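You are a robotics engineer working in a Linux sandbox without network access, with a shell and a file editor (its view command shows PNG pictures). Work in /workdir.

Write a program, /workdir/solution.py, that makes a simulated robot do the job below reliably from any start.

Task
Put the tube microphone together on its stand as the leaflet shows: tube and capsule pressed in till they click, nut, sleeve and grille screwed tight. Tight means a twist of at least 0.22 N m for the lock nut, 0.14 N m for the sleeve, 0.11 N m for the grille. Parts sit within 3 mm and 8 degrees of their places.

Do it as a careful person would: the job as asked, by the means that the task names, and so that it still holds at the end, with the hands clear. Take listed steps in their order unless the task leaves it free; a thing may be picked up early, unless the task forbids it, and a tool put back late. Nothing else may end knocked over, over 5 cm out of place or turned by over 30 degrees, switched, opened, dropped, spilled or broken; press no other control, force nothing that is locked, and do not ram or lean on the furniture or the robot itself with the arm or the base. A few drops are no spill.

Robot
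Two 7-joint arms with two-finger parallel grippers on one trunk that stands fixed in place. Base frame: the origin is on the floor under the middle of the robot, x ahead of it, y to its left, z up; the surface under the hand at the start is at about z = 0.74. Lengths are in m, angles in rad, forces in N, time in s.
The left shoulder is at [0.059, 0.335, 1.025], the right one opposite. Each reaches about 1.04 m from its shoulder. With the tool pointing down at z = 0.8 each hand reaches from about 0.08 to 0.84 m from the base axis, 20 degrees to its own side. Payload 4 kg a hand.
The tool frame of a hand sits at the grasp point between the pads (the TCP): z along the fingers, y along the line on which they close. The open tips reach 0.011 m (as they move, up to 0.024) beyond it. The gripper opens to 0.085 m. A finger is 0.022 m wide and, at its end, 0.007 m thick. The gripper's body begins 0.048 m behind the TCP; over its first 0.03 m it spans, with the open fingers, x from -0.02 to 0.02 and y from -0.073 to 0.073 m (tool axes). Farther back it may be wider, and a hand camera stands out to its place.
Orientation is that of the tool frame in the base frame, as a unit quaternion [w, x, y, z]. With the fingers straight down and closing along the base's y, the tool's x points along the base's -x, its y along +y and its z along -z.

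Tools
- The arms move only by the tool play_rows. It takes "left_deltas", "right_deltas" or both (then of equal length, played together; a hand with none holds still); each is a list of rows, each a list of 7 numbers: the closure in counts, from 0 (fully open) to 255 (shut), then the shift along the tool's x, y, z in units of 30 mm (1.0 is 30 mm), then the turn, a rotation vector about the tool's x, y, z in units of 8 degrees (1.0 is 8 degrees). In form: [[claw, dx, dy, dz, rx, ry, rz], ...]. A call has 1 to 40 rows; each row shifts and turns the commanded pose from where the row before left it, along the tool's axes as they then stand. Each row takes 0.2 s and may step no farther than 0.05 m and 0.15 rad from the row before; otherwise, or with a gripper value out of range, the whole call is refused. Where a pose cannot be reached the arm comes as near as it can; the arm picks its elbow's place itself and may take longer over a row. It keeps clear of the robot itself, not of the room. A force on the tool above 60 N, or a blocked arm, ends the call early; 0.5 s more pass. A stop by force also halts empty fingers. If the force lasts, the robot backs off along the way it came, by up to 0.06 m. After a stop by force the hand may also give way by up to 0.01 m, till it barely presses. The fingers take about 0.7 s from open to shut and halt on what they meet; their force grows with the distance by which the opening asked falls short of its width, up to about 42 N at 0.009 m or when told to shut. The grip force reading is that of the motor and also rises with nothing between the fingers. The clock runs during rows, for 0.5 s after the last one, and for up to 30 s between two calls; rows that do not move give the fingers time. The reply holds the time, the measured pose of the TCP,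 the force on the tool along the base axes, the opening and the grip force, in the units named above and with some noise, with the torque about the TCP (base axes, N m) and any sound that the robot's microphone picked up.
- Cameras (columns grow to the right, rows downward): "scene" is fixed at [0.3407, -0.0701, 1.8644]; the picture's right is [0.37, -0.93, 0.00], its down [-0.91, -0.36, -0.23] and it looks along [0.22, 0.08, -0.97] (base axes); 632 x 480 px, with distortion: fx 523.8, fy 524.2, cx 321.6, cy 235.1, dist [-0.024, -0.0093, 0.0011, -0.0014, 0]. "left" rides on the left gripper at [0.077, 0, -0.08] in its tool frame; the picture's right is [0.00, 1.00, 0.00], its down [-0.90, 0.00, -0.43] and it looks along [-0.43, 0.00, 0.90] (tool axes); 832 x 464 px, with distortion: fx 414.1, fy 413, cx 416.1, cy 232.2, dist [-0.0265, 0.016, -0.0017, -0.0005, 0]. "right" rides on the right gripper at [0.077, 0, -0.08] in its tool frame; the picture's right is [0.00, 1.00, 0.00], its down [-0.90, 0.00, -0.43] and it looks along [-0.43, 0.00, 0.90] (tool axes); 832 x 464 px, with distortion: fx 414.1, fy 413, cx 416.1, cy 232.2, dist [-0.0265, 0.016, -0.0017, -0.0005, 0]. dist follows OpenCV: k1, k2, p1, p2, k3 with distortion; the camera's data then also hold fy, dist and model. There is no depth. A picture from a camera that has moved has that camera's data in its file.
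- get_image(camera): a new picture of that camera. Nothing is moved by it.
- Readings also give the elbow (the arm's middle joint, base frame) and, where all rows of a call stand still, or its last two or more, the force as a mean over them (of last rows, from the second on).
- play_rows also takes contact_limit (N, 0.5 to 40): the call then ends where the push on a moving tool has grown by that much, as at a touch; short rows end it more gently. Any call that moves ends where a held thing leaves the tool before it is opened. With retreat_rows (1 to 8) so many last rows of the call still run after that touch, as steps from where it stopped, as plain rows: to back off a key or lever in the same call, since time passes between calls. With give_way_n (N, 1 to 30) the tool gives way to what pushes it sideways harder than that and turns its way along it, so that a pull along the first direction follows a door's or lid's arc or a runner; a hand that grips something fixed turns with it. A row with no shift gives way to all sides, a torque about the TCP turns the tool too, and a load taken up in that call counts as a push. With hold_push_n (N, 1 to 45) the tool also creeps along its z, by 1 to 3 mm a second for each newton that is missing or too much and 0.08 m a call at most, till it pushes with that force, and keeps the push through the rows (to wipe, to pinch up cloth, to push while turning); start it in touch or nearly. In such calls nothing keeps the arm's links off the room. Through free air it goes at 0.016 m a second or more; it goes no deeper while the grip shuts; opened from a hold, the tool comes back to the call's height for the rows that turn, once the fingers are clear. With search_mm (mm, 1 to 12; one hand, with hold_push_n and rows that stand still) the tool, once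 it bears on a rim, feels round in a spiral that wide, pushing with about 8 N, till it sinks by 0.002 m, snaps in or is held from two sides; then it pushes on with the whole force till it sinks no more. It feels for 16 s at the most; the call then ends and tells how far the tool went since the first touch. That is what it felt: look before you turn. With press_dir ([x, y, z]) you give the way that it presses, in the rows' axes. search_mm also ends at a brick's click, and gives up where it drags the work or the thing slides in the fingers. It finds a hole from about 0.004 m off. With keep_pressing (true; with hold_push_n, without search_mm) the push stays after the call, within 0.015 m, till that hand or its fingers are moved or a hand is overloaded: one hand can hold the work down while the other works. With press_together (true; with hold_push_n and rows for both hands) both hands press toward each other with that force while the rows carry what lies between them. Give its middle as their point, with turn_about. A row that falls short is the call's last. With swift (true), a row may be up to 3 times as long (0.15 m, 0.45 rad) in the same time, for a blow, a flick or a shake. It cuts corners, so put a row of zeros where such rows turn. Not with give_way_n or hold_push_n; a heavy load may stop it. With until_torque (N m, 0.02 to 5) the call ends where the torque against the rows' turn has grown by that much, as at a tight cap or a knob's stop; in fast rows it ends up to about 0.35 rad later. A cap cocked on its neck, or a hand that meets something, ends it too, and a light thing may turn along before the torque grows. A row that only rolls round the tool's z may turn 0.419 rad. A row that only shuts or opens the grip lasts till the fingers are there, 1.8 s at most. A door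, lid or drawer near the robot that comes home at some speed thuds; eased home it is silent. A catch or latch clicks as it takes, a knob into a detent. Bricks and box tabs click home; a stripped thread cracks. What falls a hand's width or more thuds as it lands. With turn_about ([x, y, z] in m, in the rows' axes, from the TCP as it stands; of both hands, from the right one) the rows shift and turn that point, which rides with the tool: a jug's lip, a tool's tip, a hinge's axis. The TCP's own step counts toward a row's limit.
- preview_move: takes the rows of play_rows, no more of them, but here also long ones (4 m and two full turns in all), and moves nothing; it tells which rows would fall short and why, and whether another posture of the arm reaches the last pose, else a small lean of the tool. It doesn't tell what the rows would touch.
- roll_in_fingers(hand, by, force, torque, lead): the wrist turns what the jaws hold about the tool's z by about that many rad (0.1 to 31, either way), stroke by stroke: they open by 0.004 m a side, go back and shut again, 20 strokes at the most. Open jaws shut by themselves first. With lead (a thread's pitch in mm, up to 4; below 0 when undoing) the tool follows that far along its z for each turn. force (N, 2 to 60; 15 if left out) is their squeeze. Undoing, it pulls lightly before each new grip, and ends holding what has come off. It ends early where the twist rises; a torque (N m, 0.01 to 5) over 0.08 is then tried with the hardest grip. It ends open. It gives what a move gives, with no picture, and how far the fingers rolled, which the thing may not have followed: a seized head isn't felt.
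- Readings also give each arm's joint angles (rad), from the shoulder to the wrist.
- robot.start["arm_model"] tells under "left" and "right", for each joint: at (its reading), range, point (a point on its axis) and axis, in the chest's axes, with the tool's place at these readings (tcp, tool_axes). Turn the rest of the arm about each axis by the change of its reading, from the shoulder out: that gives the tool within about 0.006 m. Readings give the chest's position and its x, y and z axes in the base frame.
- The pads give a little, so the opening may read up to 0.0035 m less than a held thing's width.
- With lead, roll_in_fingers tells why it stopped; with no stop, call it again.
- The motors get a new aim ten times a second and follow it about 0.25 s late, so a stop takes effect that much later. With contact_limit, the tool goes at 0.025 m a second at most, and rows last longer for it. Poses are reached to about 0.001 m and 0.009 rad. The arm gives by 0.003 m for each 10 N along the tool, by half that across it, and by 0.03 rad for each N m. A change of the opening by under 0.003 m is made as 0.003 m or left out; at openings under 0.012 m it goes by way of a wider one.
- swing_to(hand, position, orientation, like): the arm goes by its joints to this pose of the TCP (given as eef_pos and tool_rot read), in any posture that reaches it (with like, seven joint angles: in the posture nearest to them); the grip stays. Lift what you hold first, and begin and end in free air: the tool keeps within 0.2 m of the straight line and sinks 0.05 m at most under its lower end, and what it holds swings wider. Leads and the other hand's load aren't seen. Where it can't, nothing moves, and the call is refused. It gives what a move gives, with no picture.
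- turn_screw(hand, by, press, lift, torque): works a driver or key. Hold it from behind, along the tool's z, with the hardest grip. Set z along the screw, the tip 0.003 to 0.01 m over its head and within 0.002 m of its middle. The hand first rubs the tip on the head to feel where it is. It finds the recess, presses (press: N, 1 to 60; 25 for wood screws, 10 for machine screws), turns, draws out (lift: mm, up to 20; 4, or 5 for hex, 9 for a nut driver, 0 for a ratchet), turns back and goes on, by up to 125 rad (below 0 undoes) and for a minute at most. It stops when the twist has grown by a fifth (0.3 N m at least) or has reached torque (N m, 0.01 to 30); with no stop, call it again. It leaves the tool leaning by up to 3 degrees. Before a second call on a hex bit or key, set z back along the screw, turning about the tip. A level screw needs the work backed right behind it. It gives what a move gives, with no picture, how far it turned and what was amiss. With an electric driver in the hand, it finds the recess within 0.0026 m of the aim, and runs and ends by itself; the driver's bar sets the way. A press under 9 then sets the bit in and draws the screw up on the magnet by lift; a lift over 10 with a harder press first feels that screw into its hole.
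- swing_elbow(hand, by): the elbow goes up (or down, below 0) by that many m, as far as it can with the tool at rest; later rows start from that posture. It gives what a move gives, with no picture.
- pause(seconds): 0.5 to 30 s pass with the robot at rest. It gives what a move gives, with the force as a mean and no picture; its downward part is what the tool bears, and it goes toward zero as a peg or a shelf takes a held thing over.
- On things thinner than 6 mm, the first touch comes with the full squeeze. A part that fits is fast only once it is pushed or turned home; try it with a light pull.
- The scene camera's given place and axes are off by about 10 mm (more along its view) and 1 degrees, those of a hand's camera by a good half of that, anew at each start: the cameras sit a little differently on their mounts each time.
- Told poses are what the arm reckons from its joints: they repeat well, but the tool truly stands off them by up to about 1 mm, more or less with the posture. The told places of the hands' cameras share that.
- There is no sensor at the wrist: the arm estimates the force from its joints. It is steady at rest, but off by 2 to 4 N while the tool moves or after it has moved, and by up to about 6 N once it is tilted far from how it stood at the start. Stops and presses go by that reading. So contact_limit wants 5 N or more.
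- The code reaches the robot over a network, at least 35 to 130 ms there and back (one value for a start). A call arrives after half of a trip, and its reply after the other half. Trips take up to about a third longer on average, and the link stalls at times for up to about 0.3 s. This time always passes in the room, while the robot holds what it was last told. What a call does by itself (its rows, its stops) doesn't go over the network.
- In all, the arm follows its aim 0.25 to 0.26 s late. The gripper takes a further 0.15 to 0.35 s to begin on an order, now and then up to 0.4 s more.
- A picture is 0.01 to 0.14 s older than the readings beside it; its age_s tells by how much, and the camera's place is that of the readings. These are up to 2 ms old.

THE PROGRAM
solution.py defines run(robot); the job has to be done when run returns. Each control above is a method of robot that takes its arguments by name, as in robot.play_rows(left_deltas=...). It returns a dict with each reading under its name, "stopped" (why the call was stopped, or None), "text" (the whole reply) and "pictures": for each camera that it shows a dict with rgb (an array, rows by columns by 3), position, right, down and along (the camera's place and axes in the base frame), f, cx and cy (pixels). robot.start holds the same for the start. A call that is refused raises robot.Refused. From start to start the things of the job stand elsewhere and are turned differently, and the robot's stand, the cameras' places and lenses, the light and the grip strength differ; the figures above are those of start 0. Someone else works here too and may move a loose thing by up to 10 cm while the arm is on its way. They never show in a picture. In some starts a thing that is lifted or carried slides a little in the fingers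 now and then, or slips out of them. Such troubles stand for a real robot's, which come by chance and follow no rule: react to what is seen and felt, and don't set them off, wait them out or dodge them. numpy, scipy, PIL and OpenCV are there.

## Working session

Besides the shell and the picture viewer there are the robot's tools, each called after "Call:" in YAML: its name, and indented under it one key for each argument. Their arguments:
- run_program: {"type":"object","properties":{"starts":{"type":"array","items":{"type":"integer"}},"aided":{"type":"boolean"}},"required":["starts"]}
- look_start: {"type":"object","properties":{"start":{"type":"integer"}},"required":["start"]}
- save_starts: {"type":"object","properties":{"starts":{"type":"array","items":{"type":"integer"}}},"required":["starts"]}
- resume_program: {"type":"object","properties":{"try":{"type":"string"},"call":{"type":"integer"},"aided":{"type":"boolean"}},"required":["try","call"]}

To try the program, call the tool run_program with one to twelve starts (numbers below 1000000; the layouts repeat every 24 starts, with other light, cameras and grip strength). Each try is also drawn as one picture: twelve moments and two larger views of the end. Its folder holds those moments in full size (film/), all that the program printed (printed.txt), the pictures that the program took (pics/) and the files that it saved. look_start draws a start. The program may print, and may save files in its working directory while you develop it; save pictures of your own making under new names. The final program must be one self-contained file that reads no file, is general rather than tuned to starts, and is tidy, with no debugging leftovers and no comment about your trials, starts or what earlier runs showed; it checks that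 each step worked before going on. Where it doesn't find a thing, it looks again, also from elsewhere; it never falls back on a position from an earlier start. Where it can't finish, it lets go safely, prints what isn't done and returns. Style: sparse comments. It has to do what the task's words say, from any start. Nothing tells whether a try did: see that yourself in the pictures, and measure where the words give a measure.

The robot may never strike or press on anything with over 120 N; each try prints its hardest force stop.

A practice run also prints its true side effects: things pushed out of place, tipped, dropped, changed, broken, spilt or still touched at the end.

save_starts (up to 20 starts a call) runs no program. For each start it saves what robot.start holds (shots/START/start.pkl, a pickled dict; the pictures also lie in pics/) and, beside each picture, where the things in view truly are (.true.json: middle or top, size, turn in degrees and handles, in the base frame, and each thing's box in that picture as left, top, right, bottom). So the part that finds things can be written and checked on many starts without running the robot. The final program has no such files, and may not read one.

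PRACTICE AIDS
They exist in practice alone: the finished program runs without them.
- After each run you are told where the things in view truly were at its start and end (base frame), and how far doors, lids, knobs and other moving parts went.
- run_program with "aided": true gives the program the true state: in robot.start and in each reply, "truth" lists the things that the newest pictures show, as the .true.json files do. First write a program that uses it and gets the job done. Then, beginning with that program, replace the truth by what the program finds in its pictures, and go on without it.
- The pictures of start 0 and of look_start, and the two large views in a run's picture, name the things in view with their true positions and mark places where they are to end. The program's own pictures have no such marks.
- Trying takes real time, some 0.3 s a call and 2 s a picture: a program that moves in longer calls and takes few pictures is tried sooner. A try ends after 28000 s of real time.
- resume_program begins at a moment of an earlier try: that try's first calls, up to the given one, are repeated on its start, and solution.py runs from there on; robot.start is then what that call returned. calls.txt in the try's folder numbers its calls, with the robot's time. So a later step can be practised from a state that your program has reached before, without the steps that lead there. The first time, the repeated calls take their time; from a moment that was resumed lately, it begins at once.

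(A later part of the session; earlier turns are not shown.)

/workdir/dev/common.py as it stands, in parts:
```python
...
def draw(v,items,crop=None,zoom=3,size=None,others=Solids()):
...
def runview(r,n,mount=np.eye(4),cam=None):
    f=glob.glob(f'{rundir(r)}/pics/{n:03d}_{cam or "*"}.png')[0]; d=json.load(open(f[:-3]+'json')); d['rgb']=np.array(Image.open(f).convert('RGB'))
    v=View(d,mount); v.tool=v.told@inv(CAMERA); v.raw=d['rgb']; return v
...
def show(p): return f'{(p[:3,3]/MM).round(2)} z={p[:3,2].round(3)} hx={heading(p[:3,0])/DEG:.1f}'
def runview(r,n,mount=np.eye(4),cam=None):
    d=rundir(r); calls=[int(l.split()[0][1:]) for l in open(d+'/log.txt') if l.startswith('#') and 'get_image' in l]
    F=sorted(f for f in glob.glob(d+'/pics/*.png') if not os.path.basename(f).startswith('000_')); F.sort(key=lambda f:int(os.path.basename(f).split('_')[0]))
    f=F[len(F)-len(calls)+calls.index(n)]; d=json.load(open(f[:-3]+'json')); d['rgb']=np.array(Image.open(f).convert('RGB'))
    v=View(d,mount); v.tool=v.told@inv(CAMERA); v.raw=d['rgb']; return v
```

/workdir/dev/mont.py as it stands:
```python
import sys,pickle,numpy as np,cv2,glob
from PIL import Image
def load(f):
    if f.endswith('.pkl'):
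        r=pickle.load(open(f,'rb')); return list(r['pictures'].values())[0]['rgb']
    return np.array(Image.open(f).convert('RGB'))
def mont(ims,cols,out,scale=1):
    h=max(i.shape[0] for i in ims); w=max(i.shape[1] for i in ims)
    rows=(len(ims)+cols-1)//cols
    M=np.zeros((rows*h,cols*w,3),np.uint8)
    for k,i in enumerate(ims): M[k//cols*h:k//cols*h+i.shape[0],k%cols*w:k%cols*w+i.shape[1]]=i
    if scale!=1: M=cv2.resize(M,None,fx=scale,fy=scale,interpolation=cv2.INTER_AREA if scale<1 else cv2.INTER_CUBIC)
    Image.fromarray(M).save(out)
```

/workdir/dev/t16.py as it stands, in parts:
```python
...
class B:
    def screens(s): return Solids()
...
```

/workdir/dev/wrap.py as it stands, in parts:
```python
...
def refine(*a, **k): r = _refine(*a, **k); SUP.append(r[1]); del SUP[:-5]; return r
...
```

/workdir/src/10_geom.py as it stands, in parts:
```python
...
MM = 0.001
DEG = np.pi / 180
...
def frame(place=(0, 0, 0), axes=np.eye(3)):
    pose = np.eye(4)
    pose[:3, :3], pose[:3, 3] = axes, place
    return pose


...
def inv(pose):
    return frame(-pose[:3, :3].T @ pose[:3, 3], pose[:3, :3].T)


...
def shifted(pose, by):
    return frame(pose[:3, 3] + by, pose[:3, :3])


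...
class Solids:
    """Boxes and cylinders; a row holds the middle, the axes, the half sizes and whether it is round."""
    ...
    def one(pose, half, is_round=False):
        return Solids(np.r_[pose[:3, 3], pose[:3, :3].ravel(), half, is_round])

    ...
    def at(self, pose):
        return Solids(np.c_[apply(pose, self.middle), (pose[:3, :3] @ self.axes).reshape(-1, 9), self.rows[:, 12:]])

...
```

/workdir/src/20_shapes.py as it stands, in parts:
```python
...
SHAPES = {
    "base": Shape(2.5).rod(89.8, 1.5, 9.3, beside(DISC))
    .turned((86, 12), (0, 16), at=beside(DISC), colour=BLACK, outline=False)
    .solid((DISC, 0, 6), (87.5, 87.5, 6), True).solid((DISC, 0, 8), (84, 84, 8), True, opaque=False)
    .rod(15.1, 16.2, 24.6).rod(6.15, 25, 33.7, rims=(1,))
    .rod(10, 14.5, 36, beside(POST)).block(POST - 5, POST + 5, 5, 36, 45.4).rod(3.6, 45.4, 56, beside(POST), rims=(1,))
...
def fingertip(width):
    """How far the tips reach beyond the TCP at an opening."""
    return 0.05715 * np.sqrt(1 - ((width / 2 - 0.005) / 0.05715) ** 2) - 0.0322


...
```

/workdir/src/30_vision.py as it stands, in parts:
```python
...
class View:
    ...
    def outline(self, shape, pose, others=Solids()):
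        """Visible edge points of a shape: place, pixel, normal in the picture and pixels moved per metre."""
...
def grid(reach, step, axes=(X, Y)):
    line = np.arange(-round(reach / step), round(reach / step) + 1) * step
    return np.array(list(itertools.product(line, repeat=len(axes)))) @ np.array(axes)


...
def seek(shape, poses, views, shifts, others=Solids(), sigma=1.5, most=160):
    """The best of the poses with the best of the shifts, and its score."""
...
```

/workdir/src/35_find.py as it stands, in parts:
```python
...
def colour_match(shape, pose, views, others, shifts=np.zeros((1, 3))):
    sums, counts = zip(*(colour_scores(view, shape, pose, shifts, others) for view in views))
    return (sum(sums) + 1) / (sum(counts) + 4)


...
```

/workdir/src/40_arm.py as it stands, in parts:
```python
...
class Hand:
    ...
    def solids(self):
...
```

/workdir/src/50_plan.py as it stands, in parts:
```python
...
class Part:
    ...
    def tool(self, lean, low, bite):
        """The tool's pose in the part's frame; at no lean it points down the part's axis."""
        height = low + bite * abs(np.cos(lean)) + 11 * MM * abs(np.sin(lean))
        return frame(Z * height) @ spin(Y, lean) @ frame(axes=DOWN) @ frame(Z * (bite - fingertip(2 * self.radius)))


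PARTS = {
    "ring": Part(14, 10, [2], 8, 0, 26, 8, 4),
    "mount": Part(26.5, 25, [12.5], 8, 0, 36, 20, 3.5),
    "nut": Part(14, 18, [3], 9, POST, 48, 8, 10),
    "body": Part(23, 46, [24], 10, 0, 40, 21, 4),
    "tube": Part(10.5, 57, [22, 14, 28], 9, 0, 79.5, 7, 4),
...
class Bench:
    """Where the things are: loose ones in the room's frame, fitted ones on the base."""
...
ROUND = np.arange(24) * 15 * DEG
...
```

```bash
cd /workdir && cat src/10_geom.py && grep -h "^  base moved" runs/023_start0/log.txt runs/022_start18/log.txt | cut -c1-100
```

```text
"""Puts the tube microphone together on its stand, in the order of the leaflet."""
import collections
import contextlib
import copy
import itertools

import cv2
import numpy as np
from scipy.spatial.transform import Rotation

MM = 0.001
DEG = np.pi / 180
TABLE = 0.74
HANDS = ("left", "right")
X, Y, Z = np.eye(3)


class Trouble(Exception):
    """A step did not go as planned."""


# ---------------------------------------------------------------- geometry

def norm(v):
    return np.linalg.norm(v, axis=-1)


def unit(v):
    v = np.asarray(v, float)
    return v / np.maximum(norm(v)[..., None], 1e-12)


def turn(vector):
    return Rotation.from_rotvec(vector).as_matrix()


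def turn_of(matrix):
    return Rotation.from_matrix(matrix).as_rotvec()


def frame(place=(0, 0, 0), axes=np.eye(3)):
    pose = np.eye(4)
    pose[:3, :3], pose[:3, 3] = axes, place
    return pose


def spin(axis, angle):
    return frame(axes=turn(axis * angle))


def inv(pose):
    return frame(-pose[:3, :3].T @ pose[:3, 3], pose[:3, :3].T)


def apply(pose, points):
    return np.asarray(points) @ pose[:3, :3].T + pose[:3, 3]


def shifted(pose, by):
    return frame(pose[:3, 3] + by, pose[:3, :3])


def apart(a, b):
    """Distance and angle between two poses."""
    return norm(a[:3, 3] - b[:3, 3]), norm(turn_of(a[:3, :3].T @ b[:3, :3]))


def nudge(step):
    return frame(step[:3], turn(step[3:]))


def part_way(a, b, share):
    change = inv(a) @ b
    return a @ nudge(share * np.r_[change[:3, 3], turn_of(change[:3, :3])])


def heading(v):
    return np.arctan2(v[1], v[0])


class Solids:
    """Boxes and cylinders; a row holds the middle, the axes, the half sizes and whether it is round."""

    def __init__(self, rows=()):
        self.rows = np.reshape(rows, (-1, 16))
        self.middle, self.half = self.rows[:, :3], self.rows[:, 12:15]
        self.axes, self.round = self.rows[:, 3:12].reshape(-1, 3, 3), self.rows[:, 15] > 0

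    @staticmethod
    def one(pose, half, is_round=False):
        return Solids(np.r_[pose[:3, 3], pose[:3, :3].ravel(), half, is_round])

    def __add__(self, other):
        return Solids(np.vstack([self.rows, other.rows]))

    def at(self, pose):
        return Solids(np.c_[apply(pose, self.middle), (pose[:3, :3] @ self.axes).reshape(-1, 9), self.rows[:, 12:]])

    def local(self, points):
        return (points[None] - self.middle[:, None]) @ self.axes

    def distance(self, points):
        flat = points.reshape(-1, 3)
        best = np.full(len(flat), 1.0)
        for middle, axes, half, is_round in zip(self.middle, self.axes, self.half, self.round):
            q = np.abs((flat - middle) @ axes)
            if is_round:
                q[:, 0], q[:, 1] = np.hypot(q[:, 0], q[:, 1]), -1
            q -= half
            out = np.maximum(q, 0)
            deep = np.minimum(np.maximum(np.maximum(q[:, 0], q[:, 1]), q[:, 2]), 0)
            best = np.minimum(best, np.sqrt(np.einsum("ij,ij->i", out, out)) + deep)
        return best.reshape(points.shape[:-1])

    def hide(self, points, eye, grow=0.0):
        """Which points have a solid between them and the eye."""
        if not len(self.rows) or not len(points):
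            return np.zeros(len(points), bool)
        start = self.local(points)
        way = self.local(eye[None]) - start + 1e-12
        half = np.maximum(self.half + grow, 1e-5)[:, None]
        t0, t1 = (-half - start) / way, (half - start) / way
        enter, leave = np.minimum(t0, t1).max(2), np.maximum(t0, t1).min(2)
        a, b = (way[..., :2] ** 2).sum(2), (way * start)[..., :2].sum(2)
        root = b * b - a * ((start[..., :2] ** 2).sum(2) - half[..., 0] ** 2)
        width = np.sqrt(np.maximum(root, 0))
        enter = np.where(self.round[:, None], np.maximum(enter, (-b - width) / a), enter)
        leave = np.where(self.round[:, None], np.minimum(leave, (-b + width) / a), leave)
        return (np.maximum(enter, 0) < np.minimum(leave, 1)).any(0)

  base moved [ 0.   0.5 -0.2] 0.0 sup [0.62 0.66]  
  base moved [-0.  -0.3 -0.1] 0.0 sup [0.45 0.45]  
  base moved [-0.  -0.1  0. ] 0.0 sup [0.47 0.55]  
  base moved [ 0.1  0.2 -0.2] 0.04 sup [0.56 0.61]  
  base moved [ 0. -0. -0.] -0.03 sup [0.54 0.52]  
  base moved [ 0.  -0.1  0.1] -0.05 sup [0.53 0.56]  
  base moved [-0.6  0.4  0.3] 0.0 sup [0.44 0.48]  
  base moved [ 0.  -0.5  0.3] 0.02 sup [0.39 0.47]  
  base moved [ 0.1 -0.2  0. ] 0.09 sup [0.38 0.43]  
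  base moved [0.4 2.3 0.1] -0.0 sup [0.39 0.44]  
  base moved [ 0.4 -1.7 -0.6] -0.0 sup [0.4  0.45 0.23] [-0.2 -0.3 36. ] 
  base moved [-0.1 -0.1  0. ] -0.0 sup [0.41 0.47 0.27] [-0.3  0.3 36. ] 
  base moved [-0.  -0.1  0.2] -0.0 sup [0.43 0.44 0.33] [-0.3  0.6 36. ] 
  base moved [-0.  -0.3 -0.2] -0.0 sup [0.31 0.36 0.3 ] [-0.3  0.5 36. ] 
  base moved [0.7 1.1 0.2] -0.0 sup [0.55 0.59 0.59] [-0.3  1.5 40. ] 
  base moved [-0.1  0.1  0. ] -0.0 sup [0.47 0.17 0.49] [-0.3  1.6 40. ] 
  base moved [ 0.   0.3 -0.1] -0.0 sup [0.43 0.28 0.41] [-0.4  1.6 40. ] 
  base moved [-0.1 -0.8  0. ] 0.0 sup [0.36 0.39 0.  ] [-0.4  1.6 40. ] 
  base moved [0.2 0.4 0. ] -0.0 sup [0.39 0.27 0.  ] [-0.4  1.6 40. ] 
  base moved [-0.3  0.6 -0.1] -0.0 sup [0.37 0.34 0.  ] [-0.4  1.6 40. ] 
  base moved [-0.3 -1.8 -0.2] 0.0 sup [0.46 0.5 ]  
  base moved [ 1.3 -0.2  0.2] -0.0 sup [0.37 0.41 0.46] [-0.5  1.5 40. ] 
  base moved [ 0.3  0.1 -0.1] -0.0 sup [0.39 0.46]  
  base moved [ 0.9 -0.1 -0.2] 0.0 sup [0.64 0.69 0.67] [-0.5  1.5 77.9] 
  base moved [-0.2 -0.   0.2] 0.0 sup [0.61 0.41 0.63] [-0.6  1.4 77.9] 
  base moved [-0.4 -0.1  0.4] 0.0 sup [0.55 0.22 0.57] [-0.6  1.4 77.9] 
  base moved [-0.9 -1.2 -0.2] 0.0 sup [0.43 0.47 0.43] [-0.7  1.6 77.9] 
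  base moved [ 0.1  0.1 -0.1] 0.0 sup [0.45 0.4  0.48] [-0.8  1.7 77.9] 
  base moved [ 0.1  0.1 -0.1] 0.0 sup [0.46 0.33 0.49] [-1.   1.7 77.9] 
  base moved [0.5 0.6 0.2] -0.0 sup [0.54 0.59]  
  base moved [ 1.  -0.6 -0.1] -0.0 sup [0.36 0.41 0.37] [-1.3  1.9 77.9] 
  base moved [-0.2  0.5  0. ] -0.0 sup [0.52 0.56]  
  base moved [ 1.5 -0.8 -0. ] -0.0 sup [0.33 0.39 0.39] [-1.5  2.2 77.9] 
  base moved [-0.8  0.5 -0.1] -0.0 sup [0.48 0.52]  
  base moved [ 2.  -0.9 -0.7] -0.0 sup [0.26 0.32 0.4 ] [-1.5  2.4 77.9] 
  base moved [-1.3  0.3  0.4] -0.0 sup [0.44 0.48]  
  base moved [ 2.5 -0.9 -0.7] -0.0 sup [0.22 0.28 0.36] [-1.5  2.6 77.9] 
  base moved [-2.2  0.9  0.6] -0.0 sup [0.4  0.43]  
  base moved [ 1.2 -0.7 -0.5] -0.0 sup [0.3  0.36 0.39] [-1.5  2.8 77.9] 
  base moved [ 0.3  0.3 -0.3] -0.31 sup [0.19 0.24]  
  base moved [-0.2  0.1  0. ] -0.44 sup [0.19 0.16]  
  base moved [-0.4  0.6  0.4] -0.71 sup [0.22 0.32]  
  base moved [ 0.4 -0.9  0.4] -0.3 sup [0.2  0.25]  
  base moved [-1.   1.1 -0.2] 0.09 sup [0.26 0.3 ]  
  base moved [ 0.3 -0.3 -0.2] -0.29 sup [0.26 0.27]  
  base moved [ 0.2 -0.2 -0.1] -0.24 sup [0.25 0.25]  
  base moved [ 0.5 -0.6  0.5] -0.17 sup [0.2  0.26]  
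  base moved [-0.9  1.1 -0.1] 0.12 sup [0.3  0.34]  
  base moved [ 0.3 -0.3 -0.3] -0.07 sup [0.3  0.33]  
  base moved [ 0.  -0.1 -0. ] -0.06 sup [0.28 0.17]  
  base moved [ 0.5 -0.5  0.5] -0.01 sup [0.22 0.27]  
  base moved [3.1 5.8 0.1] -0.05 sup [0.13 0.16]  
  base moved [0. 0. 0.] 0.0 sup [0.11 0.05]  GONE
  base moved [4.7 5.6 0. ] -0.0 sup [0.12 0.15]  
  base moved [0. 0. 0.] 0.0 sup [0.1  0.02]  GONE
  base moved [-0.9 -1.7  0. ] -0.07 sup [0.17 0.2 ]  
  base moved [0. 0. 0.] 0.0 sup [0.16 0.07]  GONE
  base moved [0.2 0.3 0. ] 0.2 sup [0.53 0.57]  
  base moved [-0.1  0.   0.1] -0.01 sup [0.5 0.5]  
  base moved [-0.   0.1  0.1] 0.15 sup [0.5  0.54]  
  base moved [ 0.3 -0.1  0. ] 0.04 sup [0.47 0.51]  
  base moved [-0.1 -0.1  0.1] -0.06 sup [0.43 0.42]  
  base moved [ 0.  -0.1 -0. ] -0.02 sup [0.42 0.48]  
  base moved [-0.1  0.4 -0.1] 0.18 sup [0.44 0.48]  
  base moved [-0.2 -0.1  0.1] 0.01 sup [0.41 0.44]  
  base moved [-0.  0. -0.] -0.0 sup [0.4  0.43]  
  base moved [-0.2 -0.2 -0.2] -0.36 sup [0.39 0.43]  
  base moved [ 0.2 -0.1  0.4] 0.18 sup [0.25 0.28]  
  base moved [ 0.  -0.1 -0.1] 0.15 sup [0.38 0.42]  
  base moved [-0.6 -0.2 -0.9] -0.39 sup [0.34 0.37 0.2 ] [ 0.1  0.4 36. ] 
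  base moved [ 0.2 -0.1 -0.1] 0.05 sup [0.24 0.15 0.14] [ 0.2  0.3 36. ] 
  base moved [ 0.2 -0.   0.3] -0.09 sup [0.2  0.2  0.12] [ 0.3  0.3 36. ] 
  base moved [ 0.3 -0.7  0.4] -2.58 sup [0.35 0.38 0.41] [-0.1  0.4 40. ] 
  base moved [-0.2  0.2  0.2] -0.2 sup [0.29 0.31 0.33] [-0.1  0.4 40. ] 
  base moved [-0.   0.5  0.1] 0.02 sup [0.23 0.17 0.32] [-0.1  0.4 40. ] 
  base moved [ 0.3  0.7 -0.3] 1.26 sup [0.35 0.38 0.42] [-0.1  0.4 40. ] 
  base moved [-0.5  1.1  0.3] -0.04 sup [0.27 0.21 0.31] [-0.1  0.3 40. ] 
  base moved [ 0.2 -0.2 -0. ] -0.5 sup [0.19 0.17 0.3 ] [-0.2  0.2 40. ] 
  base moved [ 0.5 -0.6  0. ] 5.09 sup [0.46 0.5  0.44] [-0.2  0.2 40. ] 
  base moved [-0.  0.  0.] 0.03 sup [0.46 0.47 0.45] [-0.2  0.2 40. ] 
  base moved [-0.   0.2  0.1] 0.07 sup [0.47 0.49 0.47] [-0.1  0.2 40. ] 
  base moved [-0.2  0.8 -0. ] 2.24 sup [0.27 0.3  0.  ] [-0.1  0.2 40. ] 
  base moved [-0.  -0.1  0. ] 0.01 sup [0.39 0.46 0.  ] [-0.1  0.2 40. ] 
  base moved [-0.  0.  0.] 0.0 sup [0.44 0.31 0.  ] [-0.1  0.2 40. ] 
  base moved [-0.1 -1.9 -0.4] -5.07 sup [0.34 0.39]  
  base moved [ 0.8 -1.  -1.5] -0.76 sup [0.48 0.5  0.48] [-0.2  0.2 79.1] 
  base moved [ 0.1 -0.4  0. ] 0.01 sup [0.39 0.39 0.39] [-0.2  0.2 79.1] 
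  base moved [-0.   0.2  0.2] 0.0 sup [0.35 0.34 0.35] [-0.2  0.2 79.1] 
  base moved [ 0.2  0.1 -0.4] -0.37 sup [0.52 0.54 0.52] [-0.2  0.2 79.1] 
  base moved [-0.1  0.2  0.2] 0.0 sup [0.44 0.39 0.44] [-0.2  0.2 79.1] 
  base moved [0.  0.  0.1] -0.0 sup [0.38 0.31 0.38] [-0.2  0.2 79.1] 
  base moved [ 2.  -0.2  0.4] 2.06 sup [0.29 0.32 0.12] [ 0.   0.3 79.1] 
  base moved [-0.9 -0.3  0. ] 0.0 sup [0.25 0.27 0.21] [ 0.4  0.4 79.1] 
  base moved [-0.4 -0.1  0. ] 0.0 sup [0.23 0.19 0.16] [ 0.6  0.6 79.1] 
  base moved [-0.9  1.1  0.9] -1.1 sup [0.27 0.32]  
  base moved [ 0.8  0.5 -0.9] -1.37 sup [0.35 0.4 ]  
  base moved [ 0.1 -0.5  0.1] -0.08 sup [0.28 0.22]  
  base moved [0.  0.  0.1] 0.27 sup [0.2  0.15]  
  base moved [-0.1 -0.2  0.3] -0.38 sup [0.34 0.39]  
  base moved [0.1 0.5 0. ] 0.09 sup [0.26 0.23]  
  base moved [ 0.  -0.   0.1] 0.08 sup [0.2  0.17]  
  base moved [-0.3 -0.5 -0.3] -0.37 sup [0.36 0.41]  
  base moved [0.  0.2 0.1] 0.03 sup [0.32 0.33]  
  base moved [0.  0.1 0.1] 0.33 sup [0.23 0.19]  
```

```bash
cd /workdir && tail -30 runs/023_start0/printed.txt | cut -c1-400; ls runs/023_start0/film | head -20
```

```text
ring: the fingers did not shut on it; trying again
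sleeve: it does not get tight; trying again
grille: it does not get tight; trying again
grille: it does not get tight; trying again
grille: it does not get tight; trying again
grille: it does not get tight; trying again
filter: it is not on its seat; trying again
filter: it is not on its seat; trying again
filter: it is not on its seat; trying again
filter: the hand cannot bring it to its seat; trying again
filter: the hand cannot bring it to its seat; trying again
filter: the hand cannot bring it to its seat; trying again
filter: the hand cannot bring it to its seat; trying again
filter: the hand cannot bring it to its seat; trying again
filter: the hand cannot bring it to its seat; trying again
Stopped: the filter could not be fitted
Not done: pop filter in its socket
calls 1156 real 3891s
00_0s.png
01_112s.png
02_207s.png
03_297s.png
04_476s.png
05_736s.png
06_1141s.png
07_1483s.png
08_1839s.png
09_2150s.png
10_2656s.png
11_3230s.png
```

```bash
cd /workdir && cat > dev/t17.py <<'EOF'
from common import *
s=pickle.load(open('/workdir/runs/023_start0/state_1081_filter.pkl','rb'))
b=Bench(); vars(b).update(s['bench']); H=s['hands'][0]; print(H['side'], show(b.poses['base']))
pose0=b.poses['base']; fp=b.poses.pop('filter')
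held=inv(PARTS['filter'].tool(75*DEG,PARTS['filter'].lows[0],PARTS['filter'].bite))
def fingers(v,w):
    half,tip=w/2,fingertip(w)
    hand=Solids.one(frame((0,0,-0.063)),(0.02,half/2+0.052,0.015))
    for side in (1,-1):
        hand += Solids.one(frame((0, side * (half + 0.0035), tip - 0.0188)), (0.011, 0.0035, 0.0188))
        hand += Solids.one(frame((0, side * (half + 0.008), tip - 0.027)), (0.008, 0.007, 0.014))
        hand += Solids.one(frame((0, side * (half + 0.018), tip - 0.052)), (0.016, 0.019, 0.014))
    return hand.at(v.tool)
ims=[]
for n in (998,1000,1004,1092,1094,1109,1111,1104):
    v=runview('023',n,H['mount']); v.table=H['table']; v.blockers=fingers(v,0.0125)+SHAPES['filter'].solids.at(v.tool@held)
    shape,scr=b.shape('base'),b.screens('base')
    spread=(1e-3,1e-3,3e-4,1e-4,1e-4,0.006)
    p1,s1=refine(shape,pose0,[v],spread,None,scr,(4,3,2,2,1.5,1.5))
    p2,s2=refine(shape,seek(shape,[pose0],[v],grid(6*MM,MM),scr,2)[0],[v],spread,None,scr,(4,3,2,2,1.5,1.5))
    far=[refine(shape,shifted(pose0,np.array([np.cos(a),np.sin(a),0])*0.04),[v],spread,None,scr,(4,3,2,2,1.5,1.5))[1] for a in ROUND[::4]]
    print(n,len(v.outline(shape,pose0,scr)[0]),'stay',((p1-pose0)[:3,3]/MM).round(1),round(s1,2),'seek',((p2-pose0)[:3,3]/MM).round(1),round(s2,2),'far',np.round(far,2),'col',colour_match(shape,p1,[v],scr))
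    ims.append(draw(v,[(shape,p1)],crop=np.array([0,0,832,464]),zoom=0.75,others=scr))
cv2.imwrite('/workdir/pics/a.png',np.vstack([np.hstack(ims[k:k+2]) for k in (0,2,4,6)])[...,::-1])
EOF
cd dev && python3 t17.py
```

```text
left [687.54  32.84 739.91] z=[0. 0. 1.] hx=-103.3
998 604 stay [ 0.3 -0.1 -0.3] 0.27 seek [ 0.3 -0.1 -0.3] 0.27 far [0.01 0.03 0.05 0.05 0.04 0.06] col [0.9086]
1000 88 stay [-0.9  0.2 -0.1] 0.51 seek [-0.9  0.2 -0.1] 0.52 far [0.   0.01 0.02 0.02 0.01 0.02] col [0.9618]
1004 102 stay [-0.8  0.2 -0. ] 0.45 seek [-0.8  0.4  0.1] 0.46 far [0.02 0.03 0.   0.03 0.01 0.01] col [0.9844]
1092 716 stay [-0.8 -0.3  0.3] 0.12 seek [-0.8 -0.   0.3] 0.12 far [0.02 0.04 0.01 0.01 0.01 0.01] col [0.7015]
1094 149 stay [-0.4 -0.2  0. ] 0.2 seek [-0.4 -0.2  0. ] 0.2 far [0.   0.01 0.   0.01 0.01 0.01] col [0.6347]
1109 760 stay [-1.1 -0.4  0.1] 0.12 seek [-1.  -0.1  0.1] 0.12 far [0.02 0.01 0.02 0.01 0.01 0.01] col [0.7498]
1111 264 stay [-0.6  0.   0. ] 0.24 seek [-0.6  0.   0. ] 0.24 far [0.02 0.01 0.   0.02 0.01 0.01] col [0.5627]
1104 59 stay [-0.  -0.   0.1] 0.57 seek [-0.  -0.   0.1] 0.57 far [0.03 0.   0.01 0.   0.   0.03] col [0.6969]
```

View /workdir/pics/a.png

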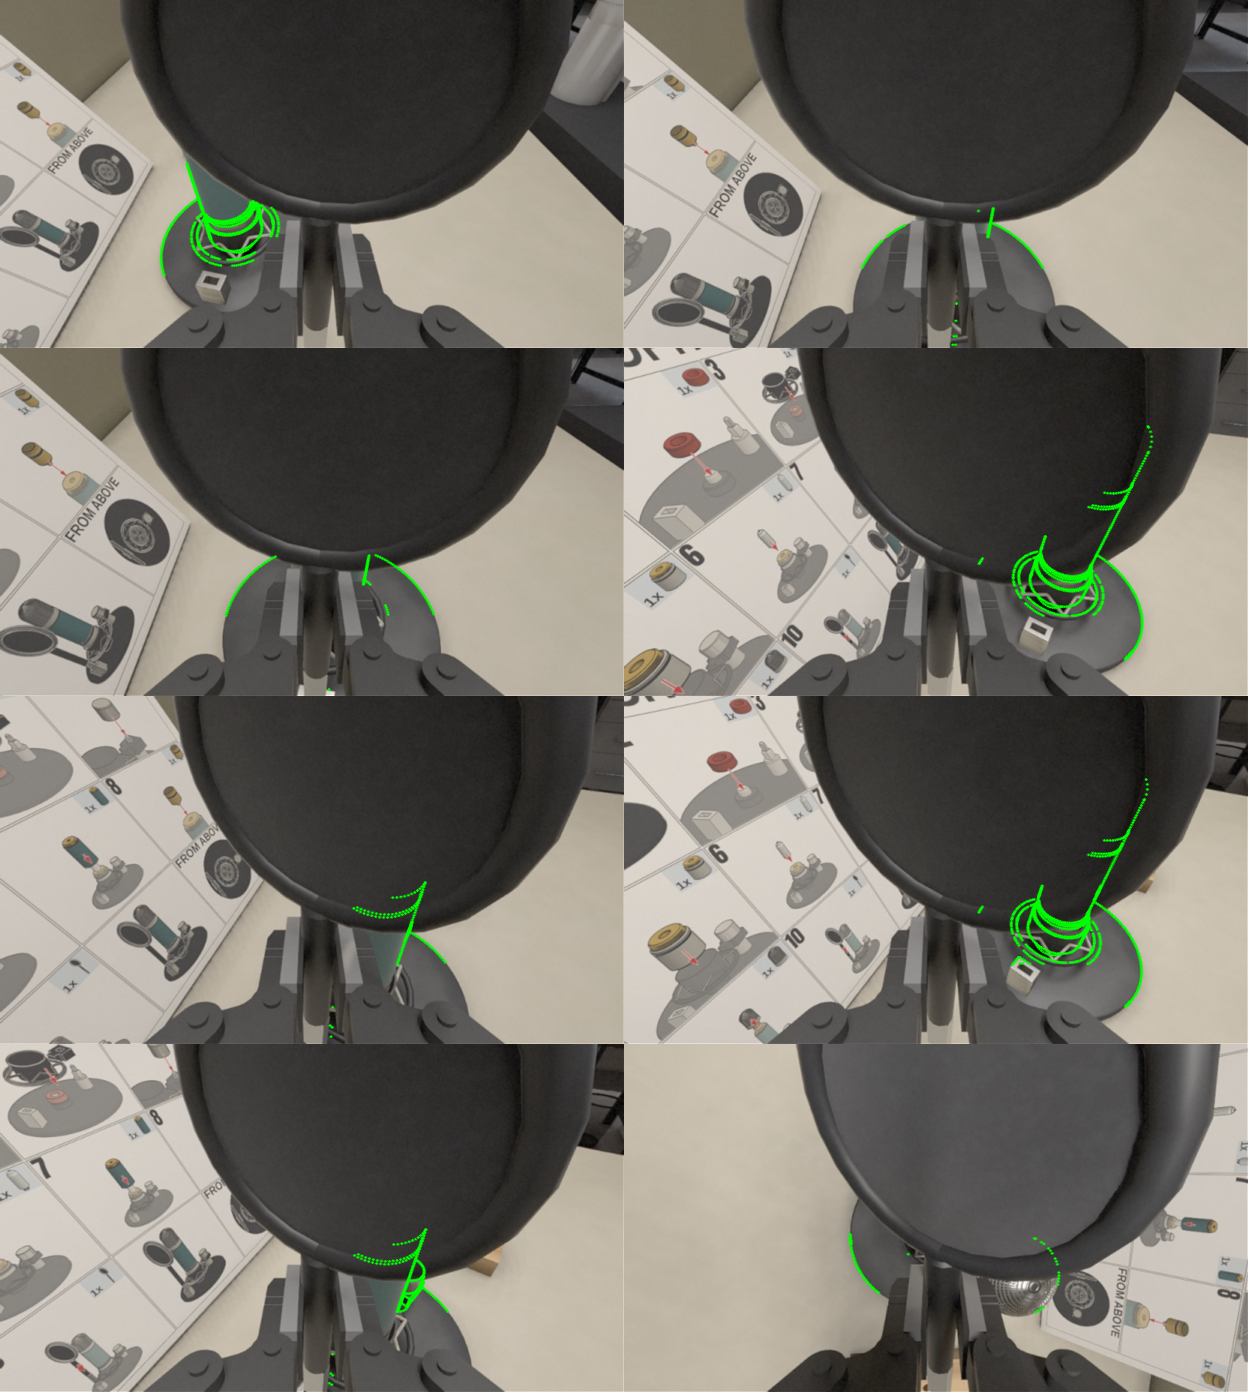

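```bash
cd /workdir && awk '/== ring/{n++} /== mount/{exit} n>=1' runs/023_start0/log.txt | cut -c1-330 | head -44; grep -h "left the tool" runs/0*/log.txt | cut -c1-300 | head -20
```

```text
  == ring real 133s
  plan ring 0.8 left (-10, 0) direct open 52 0s
#34 play_rows 1 rows claw 99 sum [0. 0. 0. 0. 0. 0.] t=148.5 pos=[0.6124, 0.0078, 0.8707] F=[-0.2, 1.3, -0.6] T=[-0.11, -0.03, -0.11] w=0.0525 g=0.1
#35 swing_to left t=150.9 pos=[0.5739, 0.2785, 0.8472] F=[0.7, -0.2, -0.3] T=[0.02, 0.1, 0.08] w=0.0525 g=0.0
#36 get_image left
  hunt ring [588.1 284.8 740.1] z=[-0. -0.  1.] hx=0.0 sup 0.66 col 0.95
  spot ring [587.9 284.7 740.4] z=[-0. -0.  1.] hx=0.0 moved [-0.2 -1.7  0.1] 0.0 sup 0.68 col 0.95 [0.68]
  plan ring 0.3 left (-10, 0) direct open 52 0s
#37 play_rows 2 rows claw 99 sum [ 0.03 -0.05  1.32  0.   -0.    0.  ] contact_limit=10 t=153.7 pos=[0.5792, 0.281, 0.8082] F=[0.2, 0.1, -0.2] T=[0.11, 0.0, 0.06] w=0.0525 g=0.0
#38 get_image left
  spot ring [587.7 285.  740.5] z=[-0. -0.  1.] hx=0.0 moved [-0.2  0.2  0.1] 0.0 sup 0.56 col 0.96 [0.56]
#39 play_rows 4 rows claw 99 sum [ 0.    0.01  1.33  0.   -0.    0.  ] contact_limit=8 t=156.1 pos=[0.5848, 0.2847, 0.7687] F=[-0.1, 0.5, 1.1] T=[0.1, -0.07, 0.02] w=0.0525 g=0.0
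#40 play_rows 1 rows claw 183 sum [0. 0. 0. 0. 0. 0.] t=158.3 pos=[0.5847, 0.2845, 0.7683] F=[0.2, 0.5, 2.0] T=[-0.01, 0.02, -0.05] w=0.0187 g=17.5 | ['stopped in row 1 (left hand): the held thing left the tool; the commanded pose is now the measured one'] ['stopped in row 1 (left hand)']
#41 play_rows 1 rows claw 99 sum [0. 0. 0. 0. 0. 0.] t=159.5 pos=[0.5847, 0.2845, 0.7683] F=[-0.2, 0.5, 1.2] T=[0.0, 0.01, -0.06] w=0.0525 g=0.0
  RECOVER the fingers did not shut on it
#42 play_rows 1 rows claw 98 sum [0. 0. 0. 0. 0. 0.] t=160.2 pos=[0.5847, 0.2845, 0.7683] F=[-0.3, 0.6, 1.1] T=[-0.01, -0.02, -0.07] w=0.0525 g=0.1
#43 play_rows 3 rows claw 98 sum [ 0.    0.   -1.67  0.    0.    0.  ] contact_limit=15 t=162.8 pos=[0.5773, 0.2806, 0.8178] F=[0.6, 0.5, -1.4] T=[0.04, 0.18, 0.14] w=0.0525 g=0.0
#44 pause seconds=0.5 t=163.9
  == ring real 146s
  plan ring 1.0 left (10, 0) direct open 52 0s
#45 play_rows 1 rows claw 99 sum [0. 0. 0. 0. 0. 0.] t=165.1 pos=[0.5773, 0.2805, 0.8174] F=[0.6, 0.5, -1.3] T=[0.02, 0.18, 0.15] w=0.0525 g=0.1
#46 swing_to left t=167.2 pos=[0.5956, 0.3005, 0.8468] F=[-0.5, 0.9, -1.1] T=[0.06, -0.09, 0.18] w=0.0525 g=0.1
#47 get_image left
  hunt ring [588.1 285.4 740.2] z=[-0. -0.  1.] hx=0.0 sup 0.56 col 0.94
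  spot ring [588.1 285.3 740.7] z=[-0. -0.  1.] hx=0.0 moved [0.4 0.3 0.2] 0.0 sup 0.60 col 0.94 [0.6]
  plan ring 0.3 left (10, 0) direct open 52 0s
#48 play_rows 2 rows claw 99 sum [-0.01 -0.01  1.33  0.    0.    0.  ] contact_limit=10 t=169.9 pos=[0.5927, 0.2945, 0.8076] F=[1.3, 0.6, 0.9] T=[0.09, 0.15, 0.1] w=0.0525 g=0.2
#49 get_image left
  spot ring [588.1 285.2 740.9] z=[-0. -0.  1.] hx=0.0 moved [ 0.  -0.1  0.2] 0.0 sup 0.61 col 0.93 [0.61]
#50 play_rows 4 rows claw 99 sum [ 0.   -0.    1.33  0.   -0.    0.  ] contact_limit=8 t=172.3 pos=[0.5893, 0.2887, 0.7688] F=[2.4, 1.6, 0.5] T=[-0.06, 0.33, 0.18] w=0.0525 g=0.0
#51 play_rows 1 rows claw 183 sum [0. 0. 0. 0. 0. 0.] t=173.5 pos=[0.5895, 0.2887, 0.769] F=[2.2, 1.6, 1.0] T=[-0.09, 0.3, 0.16] w=0.0247 g=4.4
#52 play_rows 7 rows claw 183 sum [ 0.28 -0.   -1.65  0.01  0.02  0.02] contact_limit=30 t=176.1 pos=[0.5888, 0.2888, 0.819] F=[1.7, 1.4, -1.4] T=[-0.14, 0.37, 0.14] w=0.0247 g=3.8
#53 swing_to left t=180.9 pos=[0.5909, 0.0223, 0.922] F=[1.6, 1.8, -1.7] T=[-0.22, 0.16, -0.1] w=0.0247 g=3.9
#54 get_image left
  held ring slid [-0.3  0.   0.4] turned [-0. -0.  0.] sup [0.24 0.26]
  base moved [ 0.   0.5 -0.2] 0.0 sup [0.62 0.66]  
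#55 swing_to left t=182.8 pos=[0.6809, 0.0396, 0.8427] F=[0.0, 2.0, 0.5] T=[-0.12, -0.06, 0.09] w=0.0247 g=4.5
#56 get_image left
  held ring slid [-0.6 -0.1  1. ] turned [ 0. -0.  0.] sup [0.1  0.13]
  base moved [-0.  -0.3 -0.1] 0.0 sup [0.45 0.45]  
#57 play_rows 3 rows claw 183 sum [-0.14  0.01  0.89 -0.    0.   -0.  ] contact_limit=10 t=184.8 pos=[0.6808, 0.0384, 0.8164] F=[0.8, 0.9, 0.1] T=[0.06, 0.14, 0.06] w=0.0247 g=4.7
#58 get_image left
  held ring slid [-0.  0. -0.] turned [-0. -0. -0.] sup [0.18 0.06]
  base moved [-0.  -0.1  0. ] 0.0 sup [0.47 0.55]  
#43 play_rows 3 rows claw 180 sum [0. 0. 0. 0. 0. 0.] hold_push_n=6 press_dir=[0.161, -0.003, 0.987] search_mm=4 t=93.6 pos=[0.4962, 0.1512, 0.7957] F=[-0.2, -0.6, 1.5] T=[0.21, -0.05, 0.06] w=0.0264 g=10.6 | ['the left tool went since the first touch: [-0.001, 0.0003, -0.0054]', 'stopped in row 3 (
  pressed 6 [ 0.4 -0.4 25.4] z=[ 0.002 -0.002  1.   ] hx=119.6 [-0.2 -0.6  1.5] ['the left tool went since the first touch: [-0.001, 0.0003, -0.0054]', 'stopped in row 3 (left hand): the held thing left the tool; the commanded pose is now the measured one']
#83 swing_to left t=152.8 pos=[0.5109, 0.1539, 0.8946] F=[0.0, -1.3, 0.0] T=[0.23, -0.01, -0.04] w=0.0212 g=0.2 | ['heard: thud', 'stopped (left hand): the held thing left the tool; the commanded pose is now the measured one'] ['heard', 'stopped (left hand)']
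#79 play_rows 1 rows claw 180 sum [0. 0. 0. 0. 0. 0.] t=234.9 pos=[0.5865, 0.2909, 0.7701] F=[-0.7, 1.6, -0.2] T=[-0.1, -0.07, 0.04] w=0.0252 g=3.4 | ['stopped in row 1 (left hand): the held thing left the tool; the commanded pose is now the measured one'] ['stopped in row 1 (left hand)']
#41 play_rows 1 rows claw 180 sum [0. 0. 0. 0. 0. 0.] t=158.7 pos=[0.5844, 0.3379, 0.7692] F=[-0.4, 0.2, 0.6] T=[-0.02, -0.15, -0.04] w=0.0288 g=0.0 | ['stopped in row 1 (left hand): the held thing left the tool; the commanded pose is now the measured one'] ['stopped in row 1 (left hand)']
#40 play_rows 1 rows claw 183 sum [0. 0. 0. 0. 0. 0.] t=158.3 pos=[0.5847, 0.2845, 0.7683] F=[0.2, 0.5, 2.0] T=[-0.01, 0.02, -0.05] w=0.0187 g=17.5 | ['stopped in row 1 (left hand): the held thing left the tool; the commanded pose is now the measured one'] ['stopped in row 1 (left hand)']
```

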